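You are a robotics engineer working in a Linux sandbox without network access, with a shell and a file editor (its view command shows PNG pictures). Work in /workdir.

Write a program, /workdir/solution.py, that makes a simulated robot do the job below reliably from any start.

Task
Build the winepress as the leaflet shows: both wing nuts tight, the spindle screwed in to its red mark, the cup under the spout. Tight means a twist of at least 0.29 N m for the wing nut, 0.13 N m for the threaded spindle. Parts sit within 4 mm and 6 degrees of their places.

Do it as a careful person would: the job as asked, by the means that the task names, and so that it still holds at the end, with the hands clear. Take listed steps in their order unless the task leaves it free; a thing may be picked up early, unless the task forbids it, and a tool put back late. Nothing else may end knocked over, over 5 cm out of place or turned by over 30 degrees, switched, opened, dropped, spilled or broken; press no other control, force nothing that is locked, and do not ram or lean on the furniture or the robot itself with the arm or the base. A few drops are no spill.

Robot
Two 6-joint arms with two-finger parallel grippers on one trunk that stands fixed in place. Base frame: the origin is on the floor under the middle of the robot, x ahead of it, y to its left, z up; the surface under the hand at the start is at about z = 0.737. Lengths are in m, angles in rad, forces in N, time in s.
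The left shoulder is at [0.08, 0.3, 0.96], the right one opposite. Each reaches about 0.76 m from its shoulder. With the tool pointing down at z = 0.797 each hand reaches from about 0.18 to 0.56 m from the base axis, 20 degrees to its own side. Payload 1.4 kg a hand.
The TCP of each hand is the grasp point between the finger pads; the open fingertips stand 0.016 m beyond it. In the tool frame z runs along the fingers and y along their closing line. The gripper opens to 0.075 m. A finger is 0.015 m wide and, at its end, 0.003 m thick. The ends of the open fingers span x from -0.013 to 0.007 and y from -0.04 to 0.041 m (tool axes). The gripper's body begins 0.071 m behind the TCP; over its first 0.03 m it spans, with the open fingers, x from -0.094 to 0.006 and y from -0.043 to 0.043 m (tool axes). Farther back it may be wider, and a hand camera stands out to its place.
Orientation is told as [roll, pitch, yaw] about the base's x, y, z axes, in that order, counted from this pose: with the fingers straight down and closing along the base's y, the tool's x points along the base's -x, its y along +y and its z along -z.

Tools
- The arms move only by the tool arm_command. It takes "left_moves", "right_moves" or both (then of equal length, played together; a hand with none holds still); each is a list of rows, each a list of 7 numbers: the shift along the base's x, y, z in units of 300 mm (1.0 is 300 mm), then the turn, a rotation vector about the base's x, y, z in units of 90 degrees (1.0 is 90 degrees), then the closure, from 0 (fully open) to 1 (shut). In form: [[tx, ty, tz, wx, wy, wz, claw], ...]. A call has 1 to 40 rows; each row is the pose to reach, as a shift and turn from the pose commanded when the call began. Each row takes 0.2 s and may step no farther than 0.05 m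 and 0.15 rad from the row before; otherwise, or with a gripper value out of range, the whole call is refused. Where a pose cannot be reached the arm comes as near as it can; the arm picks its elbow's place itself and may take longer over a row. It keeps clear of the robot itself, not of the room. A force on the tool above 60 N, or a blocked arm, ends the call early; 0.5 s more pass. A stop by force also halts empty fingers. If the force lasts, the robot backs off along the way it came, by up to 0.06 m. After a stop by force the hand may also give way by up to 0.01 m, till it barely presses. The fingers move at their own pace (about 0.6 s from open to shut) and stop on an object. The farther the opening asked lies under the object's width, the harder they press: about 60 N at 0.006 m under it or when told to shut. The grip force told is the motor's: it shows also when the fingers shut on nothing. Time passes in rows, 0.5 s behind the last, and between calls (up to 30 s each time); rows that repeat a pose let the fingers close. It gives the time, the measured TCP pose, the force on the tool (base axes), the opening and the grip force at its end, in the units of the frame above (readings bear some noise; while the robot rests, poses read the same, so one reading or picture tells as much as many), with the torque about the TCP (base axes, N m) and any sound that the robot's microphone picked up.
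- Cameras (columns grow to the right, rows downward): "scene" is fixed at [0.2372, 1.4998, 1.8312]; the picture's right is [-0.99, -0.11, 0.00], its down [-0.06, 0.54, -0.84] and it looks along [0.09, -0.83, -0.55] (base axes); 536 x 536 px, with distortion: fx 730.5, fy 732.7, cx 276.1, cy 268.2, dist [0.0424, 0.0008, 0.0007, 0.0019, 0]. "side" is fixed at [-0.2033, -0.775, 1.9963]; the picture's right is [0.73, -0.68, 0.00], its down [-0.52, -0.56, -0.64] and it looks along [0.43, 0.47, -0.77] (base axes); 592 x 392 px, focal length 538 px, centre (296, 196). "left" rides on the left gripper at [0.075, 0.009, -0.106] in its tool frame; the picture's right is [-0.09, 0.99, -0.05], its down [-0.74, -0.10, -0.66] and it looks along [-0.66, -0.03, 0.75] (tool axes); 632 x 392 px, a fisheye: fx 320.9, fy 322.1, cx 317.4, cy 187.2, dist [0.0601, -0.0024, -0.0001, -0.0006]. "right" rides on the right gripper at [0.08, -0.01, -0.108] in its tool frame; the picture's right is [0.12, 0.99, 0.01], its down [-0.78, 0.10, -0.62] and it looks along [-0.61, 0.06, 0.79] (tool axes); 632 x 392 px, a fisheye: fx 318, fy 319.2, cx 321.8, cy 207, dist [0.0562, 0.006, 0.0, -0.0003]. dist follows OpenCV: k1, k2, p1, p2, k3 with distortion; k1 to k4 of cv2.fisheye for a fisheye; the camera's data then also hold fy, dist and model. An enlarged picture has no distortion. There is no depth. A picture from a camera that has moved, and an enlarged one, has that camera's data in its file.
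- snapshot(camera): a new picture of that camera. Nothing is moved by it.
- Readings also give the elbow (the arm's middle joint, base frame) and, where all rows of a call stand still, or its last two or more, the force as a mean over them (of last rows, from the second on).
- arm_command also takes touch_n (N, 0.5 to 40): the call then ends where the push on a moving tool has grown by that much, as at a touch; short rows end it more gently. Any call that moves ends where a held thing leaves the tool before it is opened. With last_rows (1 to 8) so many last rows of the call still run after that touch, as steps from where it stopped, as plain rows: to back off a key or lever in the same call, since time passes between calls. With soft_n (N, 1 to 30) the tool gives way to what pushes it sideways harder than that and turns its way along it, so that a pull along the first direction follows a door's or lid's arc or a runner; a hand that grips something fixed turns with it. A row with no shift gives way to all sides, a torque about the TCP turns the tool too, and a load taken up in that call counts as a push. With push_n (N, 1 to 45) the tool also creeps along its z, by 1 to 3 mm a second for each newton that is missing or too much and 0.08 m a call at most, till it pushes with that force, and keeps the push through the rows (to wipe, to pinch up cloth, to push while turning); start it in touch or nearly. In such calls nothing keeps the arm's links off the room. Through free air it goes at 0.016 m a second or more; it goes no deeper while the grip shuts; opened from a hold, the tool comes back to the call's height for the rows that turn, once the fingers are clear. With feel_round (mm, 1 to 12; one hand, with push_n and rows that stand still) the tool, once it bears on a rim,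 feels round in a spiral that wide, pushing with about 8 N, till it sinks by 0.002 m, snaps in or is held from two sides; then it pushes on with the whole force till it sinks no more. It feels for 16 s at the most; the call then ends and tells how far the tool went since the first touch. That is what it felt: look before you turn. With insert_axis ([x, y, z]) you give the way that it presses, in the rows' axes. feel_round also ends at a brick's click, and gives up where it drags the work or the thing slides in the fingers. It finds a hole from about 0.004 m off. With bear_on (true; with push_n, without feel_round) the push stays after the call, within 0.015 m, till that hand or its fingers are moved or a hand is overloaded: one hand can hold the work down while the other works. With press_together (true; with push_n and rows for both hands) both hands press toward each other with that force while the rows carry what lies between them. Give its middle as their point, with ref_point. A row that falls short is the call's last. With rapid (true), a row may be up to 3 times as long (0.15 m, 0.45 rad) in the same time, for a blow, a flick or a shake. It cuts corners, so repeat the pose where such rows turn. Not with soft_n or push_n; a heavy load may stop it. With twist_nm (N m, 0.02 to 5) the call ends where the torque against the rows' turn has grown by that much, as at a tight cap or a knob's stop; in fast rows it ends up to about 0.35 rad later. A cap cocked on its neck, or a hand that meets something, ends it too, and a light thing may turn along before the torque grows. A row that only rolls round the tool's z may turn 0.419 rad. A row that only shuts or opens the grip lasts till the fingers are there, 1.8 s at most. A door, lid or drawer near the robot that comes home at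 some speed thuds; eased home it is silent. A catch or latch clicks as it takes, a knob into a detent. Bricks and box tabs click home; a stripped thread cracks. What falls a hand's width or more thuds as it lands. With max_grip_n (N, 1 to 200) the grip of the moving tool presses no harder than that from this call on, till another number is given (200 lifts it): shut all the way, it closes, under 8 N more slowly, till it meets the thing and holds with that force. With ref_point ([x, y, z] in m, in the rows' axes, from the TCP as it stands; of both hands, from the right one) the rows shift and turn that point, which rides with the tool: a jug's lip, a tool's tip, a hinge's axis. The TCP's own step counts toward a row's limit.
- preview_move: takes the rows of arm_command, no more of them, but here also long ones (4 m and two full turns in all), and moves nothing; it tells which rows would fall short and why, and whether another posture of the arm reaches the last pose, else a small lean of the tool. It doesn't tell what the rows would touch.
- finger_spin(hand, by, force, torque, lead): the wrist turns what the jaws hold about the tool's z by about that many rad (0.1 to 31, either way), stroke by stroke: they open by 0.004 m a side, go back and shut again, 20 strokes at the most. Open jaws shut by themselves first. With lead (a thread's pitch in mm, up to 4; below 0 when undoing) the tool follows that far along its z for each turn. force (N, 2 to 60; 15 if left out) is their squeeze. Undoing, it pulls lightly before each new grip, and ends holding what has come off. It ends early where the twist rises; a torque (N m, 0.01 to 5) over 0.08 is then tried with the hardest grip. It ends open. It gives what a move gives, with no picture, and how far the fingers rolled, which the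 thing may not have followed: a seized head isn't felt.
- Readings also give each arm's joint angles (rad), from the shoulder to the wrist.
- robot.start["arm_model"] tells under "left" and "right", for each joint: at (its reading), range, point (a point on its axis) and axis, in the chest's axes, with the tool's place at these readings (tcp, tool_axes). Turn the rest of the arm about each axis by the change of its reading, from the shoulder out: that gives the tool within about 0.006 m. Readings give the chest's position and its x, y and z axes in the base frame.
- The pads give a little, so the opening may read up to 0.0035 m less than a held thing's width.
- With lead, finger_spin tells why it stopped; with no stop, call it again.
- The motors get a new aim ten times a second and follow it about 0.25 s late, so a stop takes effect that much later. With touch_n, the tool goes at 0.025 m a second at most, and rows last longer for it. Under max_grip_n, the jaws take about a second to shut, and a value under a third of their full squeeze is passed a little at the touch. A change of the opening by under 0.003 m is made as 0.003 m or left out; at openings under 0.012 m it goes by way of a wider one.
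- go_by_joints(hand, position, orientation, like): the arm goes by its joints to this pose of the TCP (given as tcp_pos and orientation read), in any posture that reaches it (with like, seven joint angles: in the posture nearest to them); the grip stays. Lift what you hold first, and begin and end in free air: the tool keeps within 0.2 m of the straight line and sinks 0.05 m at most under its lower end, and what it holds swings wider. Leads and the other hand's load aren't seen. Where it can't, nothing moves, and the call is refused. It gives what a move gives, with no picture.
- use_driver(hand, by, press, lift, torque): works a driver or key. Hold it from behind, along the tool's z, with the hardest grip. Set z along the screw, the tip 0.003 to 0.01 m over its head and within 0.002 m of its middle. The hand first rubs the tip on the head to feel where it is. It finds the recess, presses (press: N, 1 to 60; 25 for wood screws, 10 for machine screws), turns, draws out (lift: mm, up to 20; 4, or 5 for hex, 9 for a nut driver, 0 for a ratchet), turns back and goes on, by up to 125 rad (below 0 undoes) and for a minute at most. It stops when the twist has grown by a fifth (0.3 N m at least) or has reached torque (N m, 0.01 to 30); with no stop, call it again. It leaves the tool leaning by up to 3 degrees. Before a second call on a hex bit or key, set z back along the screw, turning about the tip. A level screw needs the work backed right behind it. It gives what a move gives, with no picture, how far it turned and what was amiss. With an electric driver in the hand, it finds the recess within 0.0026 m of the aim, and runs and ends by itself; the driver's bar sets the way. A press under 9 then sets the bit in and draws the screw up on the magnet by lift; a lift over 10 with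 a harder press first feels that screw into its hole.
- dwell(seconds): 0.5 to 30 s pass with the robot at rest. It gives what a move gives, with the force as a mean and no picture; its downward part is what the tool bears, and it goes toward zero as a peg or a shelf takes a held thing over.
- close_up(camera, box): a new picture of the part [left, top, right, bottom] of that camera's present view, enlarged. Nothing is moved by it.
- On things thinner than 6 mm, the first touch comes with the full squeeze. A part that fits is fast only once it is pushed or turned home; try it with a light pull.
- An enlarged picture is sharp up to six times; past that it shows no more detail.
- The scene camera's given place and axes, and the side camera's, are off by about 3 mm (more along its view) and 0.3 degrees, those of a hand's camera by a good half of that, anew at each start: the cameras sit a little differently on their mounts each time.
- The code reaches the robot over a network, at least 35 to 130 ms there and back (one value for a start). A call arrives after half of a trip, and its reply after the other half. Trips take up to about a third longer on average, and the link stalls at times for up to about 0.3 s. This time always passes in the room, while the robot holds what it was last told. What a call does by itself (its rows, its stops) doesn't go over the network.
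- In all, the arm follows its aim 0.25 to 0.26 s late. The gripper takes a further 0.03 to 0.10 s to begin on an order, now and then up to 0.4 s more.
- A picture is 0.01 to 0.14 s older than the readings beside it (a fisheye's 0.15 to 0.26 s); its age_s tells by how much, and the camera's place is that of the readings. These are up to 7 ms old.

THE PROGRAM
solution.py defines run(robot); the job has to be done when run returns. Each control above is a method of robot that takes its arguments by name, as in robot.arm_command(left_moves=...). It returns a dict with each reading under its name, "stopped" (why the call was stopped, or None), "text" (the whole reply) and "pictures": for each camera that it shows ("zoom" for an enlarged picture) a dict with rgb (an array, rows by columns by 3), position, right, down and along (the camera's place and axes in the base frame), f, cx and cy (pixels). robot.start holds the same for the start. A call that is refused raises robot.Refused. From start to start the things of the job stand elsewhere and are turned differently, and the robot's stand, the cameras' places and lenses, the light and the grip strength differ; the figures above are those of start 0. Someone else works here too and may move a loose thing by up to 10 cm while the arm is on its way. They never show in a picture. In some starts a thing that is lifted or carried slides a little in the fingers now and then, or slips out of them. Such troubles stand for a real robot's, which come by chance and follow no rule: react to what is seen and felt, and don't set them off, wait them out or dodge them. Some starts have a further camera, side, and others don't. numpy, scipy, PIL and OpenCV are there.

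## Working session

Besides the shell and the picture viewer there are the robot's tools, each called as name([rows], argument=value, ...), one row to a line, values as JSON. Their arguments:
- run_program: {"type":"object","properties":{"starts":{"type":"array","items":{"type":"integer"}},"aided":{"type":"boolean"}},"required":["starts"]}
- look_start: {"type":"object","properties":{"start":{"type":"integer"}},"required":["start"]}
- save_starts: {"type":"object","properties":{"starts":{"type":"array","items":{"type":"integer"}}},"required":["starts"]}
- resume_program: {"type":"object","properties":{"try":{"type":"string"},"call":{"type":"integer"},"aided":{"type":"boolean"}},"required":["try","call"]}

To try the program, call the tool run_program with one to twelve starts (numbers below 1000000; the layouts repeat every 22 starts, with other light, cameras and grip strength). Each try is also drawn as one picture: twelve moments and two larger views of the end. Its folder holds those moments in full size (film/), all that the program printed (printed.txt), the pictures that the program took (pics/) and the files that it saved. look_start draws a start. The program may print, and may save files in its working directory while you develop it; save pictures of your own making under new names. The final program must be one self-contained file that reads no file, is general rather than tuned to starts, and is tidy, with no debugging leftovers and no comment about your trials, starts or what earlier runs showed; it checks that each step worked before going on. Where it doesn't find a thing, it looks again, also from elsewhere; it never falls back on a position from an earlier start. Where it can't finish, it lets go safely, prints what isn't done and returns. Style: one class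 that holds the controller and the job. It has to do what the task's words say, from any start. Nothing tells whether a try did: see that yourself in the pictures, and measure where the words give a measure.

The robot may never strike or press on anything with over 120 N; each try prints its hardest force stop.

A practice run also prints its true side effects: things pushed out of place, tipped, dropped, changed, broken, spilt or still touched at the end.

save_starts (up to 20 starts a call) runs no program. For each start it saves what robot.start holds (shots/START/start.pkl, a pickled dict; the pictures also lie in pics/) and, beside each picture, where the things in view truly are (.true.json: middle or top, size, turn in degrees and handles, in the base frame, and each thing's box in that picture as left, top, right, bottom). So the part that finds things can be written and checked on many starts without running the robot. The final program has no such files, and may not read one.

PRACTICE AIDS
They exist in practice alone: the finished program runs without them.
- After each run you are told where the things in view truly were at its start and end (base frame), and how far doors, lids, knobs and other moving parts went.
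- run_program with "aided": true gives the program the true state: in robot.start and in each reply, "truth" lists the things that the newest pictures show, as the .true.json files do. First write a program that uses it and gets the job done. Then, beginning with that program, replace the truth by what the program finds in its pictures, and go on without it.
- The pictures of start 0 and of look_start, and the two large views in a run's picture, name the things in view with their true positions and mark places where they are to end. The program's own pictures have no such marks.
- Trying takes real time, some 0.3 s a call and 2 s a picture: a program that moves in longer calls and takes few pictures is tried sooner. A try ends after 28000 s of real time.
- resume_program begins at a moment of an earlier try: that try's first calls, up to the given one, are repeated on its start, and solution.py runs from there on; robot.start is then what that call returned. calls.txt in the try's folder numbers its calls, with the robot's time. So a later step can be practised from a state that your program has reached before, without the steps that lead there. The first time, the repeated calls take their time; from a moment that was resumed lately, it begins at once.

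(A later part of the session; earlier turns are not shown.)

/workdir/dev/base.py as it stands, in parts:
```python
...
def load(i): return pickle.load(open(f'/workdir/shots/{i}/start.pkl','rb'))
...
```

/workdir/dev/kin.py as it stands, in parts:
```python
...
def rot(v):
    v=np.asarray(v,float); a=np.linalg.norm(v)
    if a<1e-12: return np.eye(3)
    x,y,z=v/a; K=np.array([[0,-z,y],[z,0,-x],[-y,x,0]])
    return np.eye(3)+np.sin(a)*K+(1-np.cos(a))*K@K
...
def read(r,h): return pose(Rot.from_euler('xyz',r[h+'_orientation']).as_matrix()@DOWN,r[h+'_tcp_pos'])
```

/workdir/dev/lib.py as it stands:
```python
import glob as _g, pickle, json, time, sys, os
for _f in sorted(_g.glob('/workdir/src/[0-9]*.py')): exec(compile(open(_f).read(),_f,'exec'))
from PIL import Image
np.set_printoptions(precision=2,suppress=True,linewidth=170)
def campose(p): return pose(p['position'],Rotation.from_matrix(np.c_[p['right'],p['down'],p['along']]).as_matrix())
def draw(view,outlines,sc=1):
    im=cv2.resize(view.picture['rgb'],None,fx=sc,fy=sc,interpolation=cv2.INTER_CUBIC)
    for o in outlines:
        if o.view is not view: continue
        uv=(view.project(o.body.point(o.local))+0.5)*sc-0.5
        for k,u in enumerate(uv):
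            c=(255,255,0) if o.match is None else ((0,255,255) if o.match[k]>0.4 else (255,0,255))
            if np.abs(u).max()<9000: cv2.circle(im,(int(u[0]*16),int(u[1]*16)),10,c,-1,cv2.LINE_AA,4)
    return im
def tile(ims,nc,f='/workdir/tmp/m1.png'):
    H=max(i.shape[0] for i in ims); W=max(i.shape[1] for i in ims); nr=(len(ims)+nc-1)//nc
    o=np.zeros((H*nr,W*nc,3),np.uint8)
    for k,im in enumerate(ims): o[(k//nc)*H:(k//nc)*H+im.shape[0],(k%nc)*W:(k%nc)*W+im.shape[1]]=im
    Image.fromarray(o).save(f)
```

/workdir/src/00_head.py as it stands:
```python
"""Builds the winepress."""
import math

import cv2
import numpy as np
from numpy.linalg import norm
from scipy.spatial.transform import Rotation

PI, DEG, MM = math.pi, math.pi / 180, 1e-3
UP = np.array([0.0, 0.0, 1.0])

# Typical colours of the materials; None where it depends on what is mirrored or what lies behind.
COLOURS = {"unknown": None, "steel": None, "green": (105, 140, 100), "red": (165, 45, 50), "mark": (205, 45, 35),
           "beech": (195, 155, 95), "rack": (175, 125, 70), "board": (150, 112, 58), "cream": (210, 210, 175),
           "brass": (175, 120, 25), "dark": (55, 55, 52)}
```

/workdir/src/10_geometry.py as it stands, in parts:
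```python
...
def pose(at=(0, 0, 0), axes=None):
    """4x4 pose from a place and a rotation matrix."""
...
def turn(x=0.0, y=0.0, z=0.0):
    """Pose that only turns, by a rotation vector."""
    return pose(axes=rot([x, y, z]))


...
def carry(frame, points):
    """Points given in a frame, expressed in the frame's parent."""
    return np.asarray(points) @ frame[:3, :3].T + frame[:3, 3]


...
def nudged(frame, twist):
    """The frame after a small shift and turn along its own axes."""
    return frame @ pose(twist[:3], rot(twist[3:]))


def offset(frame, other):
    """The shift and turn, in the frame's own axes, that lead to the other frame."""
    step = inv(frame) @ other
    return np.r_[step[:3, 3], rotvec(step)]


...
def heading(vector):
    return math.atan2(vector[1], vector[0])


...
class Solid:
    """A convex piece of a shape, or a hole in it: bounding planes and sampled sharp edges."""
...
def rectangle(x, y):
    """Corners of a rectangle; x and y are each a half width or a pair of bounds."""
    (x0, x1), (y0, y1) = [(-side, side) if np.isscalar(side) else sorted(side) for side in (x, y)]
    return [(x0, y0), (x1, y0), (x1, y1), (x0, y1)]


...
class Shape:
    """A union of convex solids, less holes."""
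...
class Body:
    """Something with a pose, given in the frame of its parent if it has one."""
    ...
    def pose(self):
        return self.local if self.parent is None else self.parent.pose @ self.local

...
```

run_program(starts=[4], aided=true)

```text
start 4: the program crashed; ended at 29 s after 24 calls; force stops 0; side effects: none; picture: runs/006_start4/film.png
truly, at the start (base frame, m): slotted foot ring middle [0.787, -0.199, 0.739], turned -124.0 degrees; beech stave middle [0.385, 0.416, 0.773], turned -163.0 degrees; beech stave middle [0.398, 0.373, 0.773], turned -163.0 degrees; beech stave middle [0.411, 0.33, 0.773], turned -163.0 degrees; beech stave middle [0.424, 0.287, 0.773], turned -163.0 degrees; beech stave middle [0.436, 0.244, 0.773], turned -163.0 degrees; beech stave middle [0.442, 0.433, 0.773], turned -163.0 degrees; beech stave middle [0.455, 0.39, 0.773], turned -163.0 degrees; beech stave middle [0.468, 0.347, 0.773], turned -163.0 degrees; beech stave middle [0.481, 0.304, 0.773], turned -163.0 degrees; beech stave middle [0.493, 0.261, 0.773], turned -163.0 degrees; grooved top ring middle [0.629, 0.23, 0.738], turned 114.0 degrees; pressing plate middle [0.605, 0.385, 0.76], turned 154.0 degrees; cross beam middle [0.577, -0.289, 0.742], turned -75.0 degrees; juice cup middle [0.417, -0.222, 0.751], turned -145.0 degrees; wing nut middle [0.596, -0.492, 0.737], turned -138.0 degrees
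truly, at the end (base frame, m): slotted foot ring middle [0.787, -0.199, 0.739], turned -124.0 degrees; beech stave middle [0.385, 0.416, 0.773], turned -163.0 degrees; beech stave middle [0.398, 0.373, 0.773], turned -163.0 degrees; beech stave middle [0.411, 0.33, 0.773], turned -163.0 degrees; beech stave middle [0.424, 0.287, 0.773], turned -163.0 degrees; beech stave middle [0.436, 0.244, 0.773], turned -163.0 degrees; beech stave middle [0.442, 0.433, 0.773], turned -163.0 degrees; beech stave middle [0.455, 0.39, 0.773], turned -163.0 degrees; beech stave middle [0.468, 0.347, 0.773], turned -163.0 degrees; beech stave middle [0.481, 0.304, 0.773], turned -163.0 degrees; beech stave middle [0.493, 0.261, 0.773], turned -163.0 degrees; grooved top ring middle [0.629, 0.23, 0.738], turned 114.0 degrees; pressing plate middle [0.605, 0.385, 0.76], turned 154.0 degrees; cross beam middle [0.577, -0.289, 0.742], turned -75.0 degrees; juice cup middle [0.417, -0.222, 0.751], turned -145.0 degrees; wing nut middle [0.596, -0.492, 0.737], turned -138.0 degrees
0.4, 0.3]
step 17.4 cmd [40. 40. 40. 40. 40. 40.] q [37. 29. 59. 22. 31. 25.] qi [38.1 29.7 56.4 22.2 32.3 25. ] p [-21.1  -6.7 -39.5] [-0.5, -0.2, -0.1]
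step 18.4 cmd [35. 35. 35. 35. 35. 35.] q [37. 36. 31. 32. 35. 27.] qi [36.4 33.8 33.9 27.7 33.7 27.5] p [-17.6  -7.7 -34. ] [-3.7, 2.0, -0.9]
step 19.4 cmd [30. 30. 30. 30. 30. 30.] q [32. 34. 25. 32. 33. 27.] qi [31.2 33.9 25.5 31.9 32.8 27.5] p [-15.5  -5.8 -31.4] [-1.4, 1.3, -1.3]
step 20.4 cmd [20. 20. 20. 20. 20. 20.] q [21. 32.  8. 32. 28. 27.] qi [21.6 30.3 11.  28.6 27.  25.8] p [-10.3  -3.9 -23.8] [2.4, -2.1, -1.0]
step 21.4 cmd [10. 10. 10. 10. 10. 10.] q [14. 25. -9. 32. 21. 22.] qi [14.  24.6 -7.9 30.8 21.5 23. ] p [ -6.   -2.5 -14. ] [0.1, 0.1, -0.6]
step 22.4 cmd [5. 5. 5. 5. 5. 5.] q [ 7. 18. -9. 27. 12. 10.] qi [ 7.5 16.3 -6.9 24.4 12.3 11.3] p [-4.  -0.7 -9.2] [0.8, -1.3, -0.9]
step 23.4 cmd [0. 0. 0. 0. 0. 0.] q [ 0. 10. -9.  9.  7.  6.] qi [ 0.3  7.9 -4.8  6.5  7.   6.5] p [ 0.2  0.7 -3.2] [2.5, -2.5, 1.0]
step 24.4 cmd [-5. -5. -5. -5. -5. -5.] q [ -3.  10. -15.   9.   5.   4.] qi [ -1.8   7.8 -12.4   7.1   7.4   4. ] p [ 1.9  1.3 -0.3] [0.4, 0.1, -0.2]
step 25.4 cmd [-10. -10. -10. -10. -10. -10.] q [ -7.  -1. -13.   4.   2.   1.] qi [-6.9 -1.2 -9.4  0.1  1.7  0.9] p [3.3 2.8 4.3] [1.0, 0.2, -1.1]
step 26.6 cmd [-20. -20. -20. -20. -20. -20.] q [-21. -15. -20.  -6. -18. -10.] qi [-20.7 -15.3 -16.6  -9.5 -17.8  -9.9] p [ 7.8  6.  15.9] [2.0, -0.9, 0.2]
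step 27.6 cmd [-22. -22. -22. -22. -22. -22.] q [-22. -17. -20. -10. -18. -11.] qi [-21.7 -17.3 -18.4 -10.6 -17.  -11.2] p [ 8.5  6.5 17.9] [-0.3, -0.5, -1.0]
step 28.5 cmd [-24. -24. -24. -24. -24. -24.] q [-24. -18. -29. -10. -18. -15.] qi [-23.4 -18.5 -27.3 -10.7 -18.  -13.6] p [10.1  6.6 22.1] [4.4, -2.4, 0.7]
Traceback (most recent call last):
  File "solution.py", line 94, in run
    play([q0+(-1)**rep*0.04]*2,'away')
    ~~~~^^^^^^^^^^^^^^^^^^^^^^^^^^^^^^
  File "solution.py", line 85, in play
    r=robot.arm_command(left_moves=rows); A.cmd=F; return show(r,lab,qs[-1])
Refused: row 1 steps farther than a row can; nothing moved
```

```bash
cd /workdir && cat $(ls -d runs/* | tail -1)/printed.txt | tr -s ' ' | cut -c1-200 | head -16
```

```text
l 1.2s None [] err [-0.6 0.8 -2.4] dq [ -3. -6. 17. -14. -4. -9.] fk [0.2 0.1 0.1] [ 1. -0. 0.] [-0.2, 0.4, -1.0] ik 0.0000
l 1.6s None [] err [-3. 0.5 1. ] dq [ 0. -1. -8. 20. -5. 8.] fk [ 0.2 -0.4 -0. ] [-0. 1. -1.] [-2.2, 1.1, -0.8] ik 0.0000
dwell 7.0 cmd [0. 0. 0. 0. 0. 0.] q [ 0. -1. -8. 20. -4. 6.] qi [-0. -2.7 -5.8 18.6 -3.4 6.3] p [-2.8 0.7 1.1] [-2.9, 0.9, -1.2]
dwell 9.6 cmd [0. 0. 0. 0. 0. 0.] q [ 0. -1. -8. 20. -4. 6.] qi [-0. -2.7 -5.8 18.6 -3.4 6.3] p [-2.8 0.7 1.1] [-2.1, 1.3, -1.0]
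same 10.4 cmd [0. 0. 0. 0. 0. 0.] q [ 0. -1. -8. 20. -4. 6.] qi [ 0.1 -2.4 -6.2 18.8 -3.3 6.4] p [-2.8 0.6 1.1] [-3.3, 1.7, -0.9]
int 11.3 cmd [ -0.1 2.4 6.2 -18.8 3.3 -6.4] q [-1. -1. 5. -4. -2. 4.] qi [-0.7 -0.7 4.1 -2.9 0.9 6. ] p [ 0. 0.3 -0.8] [1.8, -0.5, 1.4]
int 12.3 cmd [ 0.5 3.1 2.1 -15.9 2.4 -12.4] q [ 2. 1. -4. -6. 0. -1.] qi [ 2.1 0.9 -3.6 -7.9 1.5 -1.2] p [ 1.5 -1.9 2. ] [-3.4, 1.8, 0.0]
int 13.3 cmd [ -1.6 2.2 5.7 -8. 0.9 -11.2] q [-1. -1. 1. -6. 0. -3.] qi [-0.9 -1.4 4.9 -9. 0.7 -2.7] p [1.1 0.2 0.1] [1.4, -0.5, 0.8]
int 14.3 cmd [-0.7 3.6 0.8 1. 0.2 -8.5] q [-1. 1. -2. -4. 0. -1.] qi [-0.7 -0.7 1. -7.9 -0.2 -2.1] p [ 1.4 -0.3 1.1] [-2.1, 1.4, -0.5]
int 15.3 cmd [ 0. 4.3 -0.1 8.9 0.4 -6.4] q [-1. 1. -2. 2. 0. -3.] qi [-0.7 -0.7 0.6 -0.4 0.2 -2. ] p [0.2 0.5 0.2] [-1.9, -0.1, -0.2]
int 16.3 cmd [ 0.7 5. -0.7 9.3 0.2 -4.4] q [ 0. 1. -1. 2. 0. -1.] qi [-0.7 -0.9 1.8 0.2 -2.4 -3.1] p [-0.3 0.3 -0.3] [0.3, -0.4, 0.3]
step 17.4 cmd [40. 40. 40. 40. 40. 40.] q [37. 29. 59. 22. 31. 25.] qi [38.1 29.7 56.4 22.2 32.3 25. ] p [-21.1 -6.7 -39.5] [-0.5, -0.2, -0.1]
step 18.4 cmd [35. 35. 35. 35. 35. 35.] q [37. 36. 31. 32. 35. 27.] qi [36.4 33.8 33.9 27.7 33.7 27.5] p [-17.6 -7.7 -34. ] [-3.7, 2.0, -0.9]
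step 19.4 cmd [30. 30. 30. 30. 30. 30.] q [32. 34. 25. 32. 33. 27.] qi [31.2 33.9 25.5 31.9 32.8 27.5] p [-15.5 -5.8 -31.4] [-1.4, 1.3, -1.3]
step 20.4 cmd [20. 20. 20. 20. 20. 20.] q [21. 32. 8. 32. 28. 27.] qi [21.6 30.3 11. 28.6 27. 25.8] p [-10.3 -3.9 -23.8] [2.4, -2.1, -1.0]
step 21.4 cmd [10. 10. 10. 10. 10. 10.] q [14. 25. -9. 32. 21. 22.] qi [14. 24.6 -7.9 30.8 21.5 23. ] p [ -6. -2.5 -14. ] [0.1, 0.1, -0.6]
```

```bash
cd /workdir && cat > src/20_parts.py <<'E'
# ---------------------------------------------------------------- the kit (in millimetres, at its nominal size)

BOARD_TOP, TRAY_TOP, SHOULDER, STUD_TOP, POST_Y, CUP_X = 11.5, 61.8, 186.6, 211.5, 92.0, -122.0
SLOT_RADIUS, SLOT_FLOOR, FOOT_HEIGHT, STAVE_LENGTH = 56.0, 4.0, 18.0, 75.0
BEAM_HEIGHT, BUSH_TOP, RED_MARK, HANDLE_Z = 14.0, 24.0, 25.0, 94.0
RACK_PLACES = [(x, y, 6.0) for x in (-30, 30) for y in (-90, -45, 0, 45, 90)]
TOP_RIM, NO_RIMS = {"rims": (False, True)}, {"rims": (False, False)}


def press_shape():
    """Board, tray and posts. The origin is on the table, under the middle of the tray; the spout points to -x."""
    solids = [box("board", (-159.5, 93.8), 134.3, (0, BOARD_TOP)),
              rod("board", 26.3, (0, BOARD_TOP + 0.2), pose((CUP_X, 0, 0)), **TOP_RIM),
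              rod("cream", 29.2, (0, BOARD_TOP + 0.1), pose((CUP_X, 0, 0)), **TOP_RIM),
              box("cream", 85, 125, (58, TRAY_TOP), rims=(True, False)),
              box("cream", (81.5, 85), 125, (TRAY_TOP, 70), **TOP_RIM),
              box("cream", (-105.8, -85), 11.2, (58, TRAY_TOP))]
    for side in (1, -1):
        post = pose((0, side * POST_Y, 0))
        solids += [box("cream", 85, (side * 121.5, side * 125), (TRAY_TOP, 70), **TOP_RIM),
                   box("cream", (-85, -81.5), (side * 11.2, side * 125), (TRAY_TOP, 70), **TOP_RIM),
                   box("cream", (-105.8, -81.5), (side * 7.8, side * 11.2), (TRAY_TOP, 70), **TOP_RIM),
                   rod("steel", 10, (TRAY_TOP, 74), post, rims=(True, False)),
                   rod("steel", 6, (74, SHOULDER), post, **TOP_RIM),
                   rod("steel", 3.9, (SHOULDER, STUD_TOP), post, **TOP_RIM)]
        solids += [rod("mark", (11.5, 8), (BOARD_TOP, 58), pose((x, side * 105, 0))) for x in (65, -65)]
        solids += [rod("steel", 5.3, (BOARD_TOP, 15.3), pose((x, side * 120, 0)), **TOP_RIM) for x in (-145.2, -100.2)]
    return Shape(solids)


def slot_frame(index):
    """A slot's floor in the foot ring: x runs along the slot, y outward."""
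    return turn(z=index * 36 * DEG) @ pose((0, SLOT_RADIUS, SLOT_FLOOR))


def foot_shape():
    solids = [rod("red", 68.6, (0, FOOT_HEIGHT))]
    for end in (1, -1):
        solids += [box("red", (end * 64, end * 100.7), (side * 11.1, side * 16.8), (0, 11.7)) for side in (1, -1)]
        solids.append(box("red", (end * 64, end * 81), 11.1, (0, 11.7)))
    slots = [box("red", 13.3, 5.3, (0, FOOT_HEIGHT - SLOT_FLOOR), slot_frame(k), **TOP_RIM) for k in range(10)]
    return Shape(solids, [rod("red", 46.3, (0, FOOT_HEIGHT))] + slots)


def nut_shape():
    wing = [(6.5, 4), (14.2, 6), (20.8, 14), (20.8, 18.8), (18, 22), (13, 21.5), (6.5, 12)]
    wings = [Solid("brass", wing, wing, -2, 2, turn(z=angle) @ turn(x=PI / 2)) for angle in (0, PI)]
    return Shape([rod("brass", (8.8, 7), (0, 12.5))] + wings, [rod("brass", 4.1, (0, 12.5))])


def spindle_shape():
    return Shape([rod("steel", 5.85, (0, RED_MARK), rims=(True, False)), rod("mark", 6, (RED_MARK, 29.8)),
                  rod("steel", 5.85, (29.8, 85), **NO_RIMS), rod("steel", 10, (85, 101.3)),
                  rod("black", 5.8, (-28.2, 28.2), pose((0, 0, HANDLE_Z)) @ turn(y=PI / 2))])


SHAPES = {
    "press": press_shape(), "foot ring": foot_shape(), "wing nut": nut_shape(), "spindle": spindle_shape(),
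    "stave": Shape([box("beech", 13, 5, (0.4, STAVE_LENGTH - 0.4))]),
    "rack": Shape([box("rack", 55, 112, (0, 20))]),
    "top ring": Shape([rod("red", 68.5, (0, 15.2))], [rod("red", 46.4, (0, 15.2))]),
    "plate": Shape([rod("beech", 43.9, (0, 15.5)), rod("steel", 12.9, (15.5, 58))]),
    "beam": Shape([box("red", 107.9, 13.9, (0, 13.6)), rod("brass", 13.3, (13.6, 23.8))],
                  [rod("red", 7.6, (0, 23.8))] + [rod("red", 4.4, (0, 13.6), pose((x, 0, 0))) for x in (POST_Y, -POST_Y)]),
    "cup": Shape([rod("cream", (23.9, 26), (0, 41.6))], [rod("cream", 23.8, (3, 41.6), **TOP_RIM)]),
    "block": Shape([box("beech", 28, 28, (0, 40))]),
}


# ---------------------------------------------------------------- the gripper (in millimetres, tool axes)

# Sections of a finger: z, its span along x, and how far its inner and outer faces lie beyond the opening.
FINGER = [(16, -6, 5, 0, 2.6), (-9, -29, 5.5, 1.2, 9), (-43, -62, 6, 2.8, 24), (-66, -94, 6, 4, 27)]


def finger_solids(opening, sections=FINGER):
    solids = []
    for side in (1, -1):
        cuts = [rectangle((x0, x1), (side * (opening / 2 + inner), side * (opening / 2 + outer)))
                for _, x0, x1, inner, outer in sections]
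        solids += [Solid("dark", cuts[k + 1], cuts[k], sections[k + 1][0], sections[k][0], rims=(False, k == 0))
                   for k in range(len(sections) - 1)]
    return solids


@functools.lru_cache(None)
def gripper_shape(opening):
    return Shape(finger_solids(opening) + [box("dark", (-94, 6), 43, (-87, -66)),
                                           rod("dark", 29, (-200, -87), pose((-44, 0, 0)))])


@functools.lru_cache(None)
def gripper_balls(opening):
    """Balls (x, y, z, radius; in metres) that fill the gripper."""
    balls, sections = [], np.array(FINGER[::-1])
    for z in (14.6, 10.5, 6, 0, -8, -18, -32, -52):
        x0, x1, inner, outer = [np.interp(z, sections[:, 0], column) for column in sections[:, 1:].T]
        radius = (outer - inner) / 2
        balls += [(x, side * (opening / 2 + inner + radius), z, radius)
                  for x in np.linspace(x0 + radius, x1 - radius, 4) for side in (1, -1)]
    balls += [(x, y, -76, 14) for x in (-82, -56, -30, -6) for y in (-31, 0, 31)]
    balls += [(-44, 0, z, 32) for z in (-105, -140, -175)] + [(-78, 0, -100, 17)]
    return np.array(balls) * MM
E
sed -i 's/"dark": (55, 55, 52)}/"black": (42, 42, 40), "dark": (55, 55, 52)}/; s/^import math/import functools\nimport math/' src/00_head.py
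cat > src/40_arm.py <<'E'
# ---------------------------------------------------------------- one arm

TOOL_DOWN = np.diag([-1.0, 1.0, -1.0])
FULL_OPENING = 0.075


def tool_pose(at, azimuth, tilt):
    """A tool pose with a level closing line; the fingers lean from straight down toward the azimuth."""
    return pose(at, rot(azimuth * UP) @ rot([0, -tilt, 0]) @ TOOL_DOWN)


def camera_pose(picture):
    axes = np.c_[picture["right"], picture["down"], picture["along"]]
    return pose(picture["position"], Rotation.from_matrix(axes).as_matrix())


class Arm:
    """Kinematics of an arm, and a running estimate of how its true hand differs from the readings.

    Joint angles are (swing, shoulder, elbow, wrist pitch, wrist yaw, roll), signed alike for both arms."""

    LEAD, UPPER, FORE, CRANK, WRIST = 0.02, 0.264, 0.2523, 0.2402, 0.074
    TOOL = np.array([0.044, 0.0, 0.1662])
    PLAY = np.array([0.002, 0.0015, 0.0015, 0.005, 0.006, 0.008])  # backlash of the joints

    def __init__(self, name, start):
        self.name, self.side = name, 1 if name == "left" else -1
        model = start["arm_model"][name]
        self.base = np.array(start["chest position"]) + [*model["point"][0][:2], model["point"][1][2]]
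        self.limits = np.delete(np.array(model["range"]), 2, 0) - np.array([0, 0, 0, 0, PI / 2, 0])[:, None]
        self.limits[0], self.limits[2, 0] = (-1.9, 1.9), self.CRANK + 0.12
        self.read = self.reading(start)
        self.aim, self.claw, self.opening = self.read.copy(), 0.0, FULL_OPENING
        self.joints, self.force = self.inverse(self.read), np.zeros(3)
        self.mount = inv(self.read) @ camera_pose(start["pictures"][name])
        self.hand = Body(name + " hand", gripper_shape(75), self.read.copy())
        self.held = None
        # Errors: backlash (6), joint offsets (6), sag (3), shift and swing of the arm's foot (4), camera shift (3).
        self.errors = np.zeros(22)
        self.doubt = np.diag(np.r_[self.PLAY, 0.006, 0.008, 0.012, 0.025, 0.025, 0.06, [0.01] * 3,
                                   [0.004] * 3, 0.004, [0.001] * 3] ** 2)

    def reading(self, reply):
        axes = Rotation.from_euler("xyz", reply[self.name + "_orientation"]).as_matrix() @ TOOL_DOWN
        return pose(reply[self.name + "_tcp_pos"], axes)

    def links(self, joints):
        """Shoulder, elbow, pitch joint and wrist centre; the wrist's axes; the tool's pose."""
        swing, shoulder, elbow, pitch, yaw, roll = joints
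        out = np.array([math.cos(swing), math.sin(swing), 0])
        points = [self.base + self.LEAD * out]
        for length, angle in ((self.UPPER, shoulder), (self.FORE, shoulder + elbow - self.CRANK),
                              (self.WRIST, shoulder + elbow + pitch)):
            points.append(points[-1] + length * (math.sin(angle) * out + math.cos(angle) * UP))
        wrist = rot(swing * UP) @ rot([0, shoulder + elbow + pitch, 0])
        axes = wrist @ rot([yaw, 0, 0]) @ rot(roll * UP)
        return points, wrist, pose(points[-1] + axes @ self.TOOL, axes)

    def forward(self, joints):
        return self.links(joints)[2]

    def inverse(self, tool):
        """Joint angles for a tool pose, whatever the limits; None if it is too far away."""
        centre = tool[:3, 3] - tool[:3, :3] @ self.TOOL - self.base
        swing = heading(centre)
        axes = rot(-swing * UP) @ tool[:3, :3]
        lean = math.atan2(axes[0, 2], axes[2, 2]) % (2 * PI)
        out = norm(centre[:2]) - self.LEAD - self.WRIST * math.sin(lean)
        high = centre[2] - self.WRIST * math.cos(lean)
        cosine = (out ** 2 + high ** 2 - self.UPPER ** 2 - self.FORE ** 2) / (2 * self.UPPER * self.FORE)
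        if abs(cosine) > 1.02:
            return None
        bend = math.acos(max(-1.0, min(1.0, cosine)))
        shoulder = math.atan2(out, high) - math.atan2(self.FORE * math.sin(bend), self.UPPER + self.FORE * math.cos(bend))
        return np.array([swing, shoulder, bend + self.CRANK, lean - shoulder - bend - self.CRANK,
                         -math.asin(max(-1.0, min(1.0, axes[1, 2]))), math.atan2(axes[1, 0], axes[1, 1])])

    def slack(self, joints):
        """How far the joints are from their limits; negative if the pose is out of reach."""
        return -1.0 if joints is None else min((joints - self.limits[:, 0]).min(), (self.limits[:, 1] - joints).min())

    def influence(self, joints):
        """How each of the errors moves the hand, in the hand's axes."""
        points, wrist, tool = self.links(joints)
        axes = np.array([UP, wrist[:, 1], wrist[:, 1], wrist[:, 1], wrist[:, 0], tool[:3, 2], UP])
        pivots = np.array([self.base, *points, points[3], (0.5, 0, 0)])
        turning = np.r_[tool[:3, :3].T @ np.cross(axes, tool[:3, 3] - pivots).T, tool[:3, :3].T @ axes.T]
        weight_at = points[3] + 0.04 * tool[:3, 2]
        levers = np.cross(weight_at - pivots[1:4], -UP) @ wrist[:, 1] / [0.4, 0.3, 0.11]
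        return np.c_[turning[:, :6], turning[:, :6], turning[:, 1:4] * levers,
                     np.r_[tool[:3, :3].T, np.zeros((3, 3))], turning[:, 6], np.eye(6, 3)]

    def hand_doubt(self):
        influence = self.influence(self.joints)
        return influence @ self.doubt @ influence.T

    def reading_for(self, true_pose):
        """What the readings will be when the hand truly is at this pose."""
        joints = self.inverse(true_pose)
        return true_pose @ inv(nudged(np.eye(4), self.influence(self.joints if joints is None else joints) @ self.errors))

    def loosen(self, kept):
        """Forgets all but a part of what is known about the backlash."""
        keep = np.r_[np.ones(6) * kept, np.ones(16)]
        self.errors, self.doubt = self.errors * keep, self.doubt * np.outer(keep, keep)
        self.doubt[:6, :6] += np.diag((1 - keep[:6] ** 2) * self.PLAY ** 2)

    def update(self, reply):
        """Takes in the readings of a reply."""
        self.read, self.opening = self.reading(reply), reply[self.name + "_width"]
        self.force = np.array(reply[self.name + "_wrist_force"])
        joints = self.inverse(self.read)
        self.loosen(np.exp(-np.abs(joints - self.joints) / 0.25))
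        self.joints = joints
        self.hand.local = nudged(self.read, self.influence(joints) @ self.errors)
        self.hand.shape = gripper_shape(max(0, round(self.opening / MM)))

    def learn(self, seen_pose, seen_doubt):
        """Takes in the hand's pose as fitted to pictures, starting from the present estimate."""
        influence, doubt = self.influence(self.joints), self.hand_doubt()
        gain = self.doubt @ influence.T @ np.linalg.inv(doubt)
        self.errors = self.errors + gain @ (offset(self.read, seen_pose) - influence @ self.errors)
        self.doubt = self.doubt - gain @ (doubt - seen_doubt) @ gain.T

    def hand_balls(self, tool, opening):
        """Balls that fill the gripper, its camera and the camera's stalk."""
        camera = self.mount[:3, 3] - 0.011 * self.mount[:3, 2]
        stalk = np.linspace([-0.012, 0, -0.12], camera, 9)
        balls = np.r_[gripper_balls(round(opening / MM)), np.c_[stalk, [0.007] * 8 + [0.017]]]
        return np.c_[carry(tool, balls[:, :3]), balls[:, 3]]

    def link_balls(self, joints):
        """Balls that fill the arm from the elbow to the wrist."""
        (_, elbow, pitch, centre), wrist, _ = self.links(joints)
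        middles = np.r_[np.linspace(elbow, pitch, 6), [centre - 0.06 * wrist[:, 0], (pitch + centre) / 2 - 0.04 * wrist[:, 0]]]
        return np.c_[middles, [0.055, 0.055] + [0.042] * 6]
E
cd dev && python3 - <<'E'
from lib import *
M=[]
for i in list(range(20))+list(range(22,42)):
    s=pickle.load(open(f'/workdir/shots/{i}/start.pkl','rb'))
    for h in ('left','right'):
        a=Arm(h,s); q=np.delete(s[h+'_joint angles'],2)-[0,0,0,0,PI/2,0]; q[[0,4,5]]*=-a.side
        M.append(np.r_[a.mount[:3,3]*1e3,np.degrees(math.atan2(-a.mount[0,2],a.mount[2,2])),(q-a.joints)*1e3,norm(offset(a.forward(a.joints),a.read)),a.base*1e3,s['pictures'][h]['f'],s['pictures']['scene']['f']])
M=np.array(M); print(M.min(0),M.max(0),M.mean(0),sep='\n')
E
```

```text
[  74.03  -13.48 -113.67   32.59   -1.57   -3.2    -4.42   -1.88   -1.74   -2.26    0.     59.7  -300.2   959.8   276.9   458.4 ]
[  88.29   14.02 -106.22   42.39    2.02    1.98    2.94    2.93    1.72    1.61    0.     60.2   300.2   960.2   334.2   745.2 ]
[  80.76    0.72 -109.62   37.12    0.15   -0.37   -0.5     0.41    0.1     0.2     0.     60.      0.01  960.    307.12  607.61]
```

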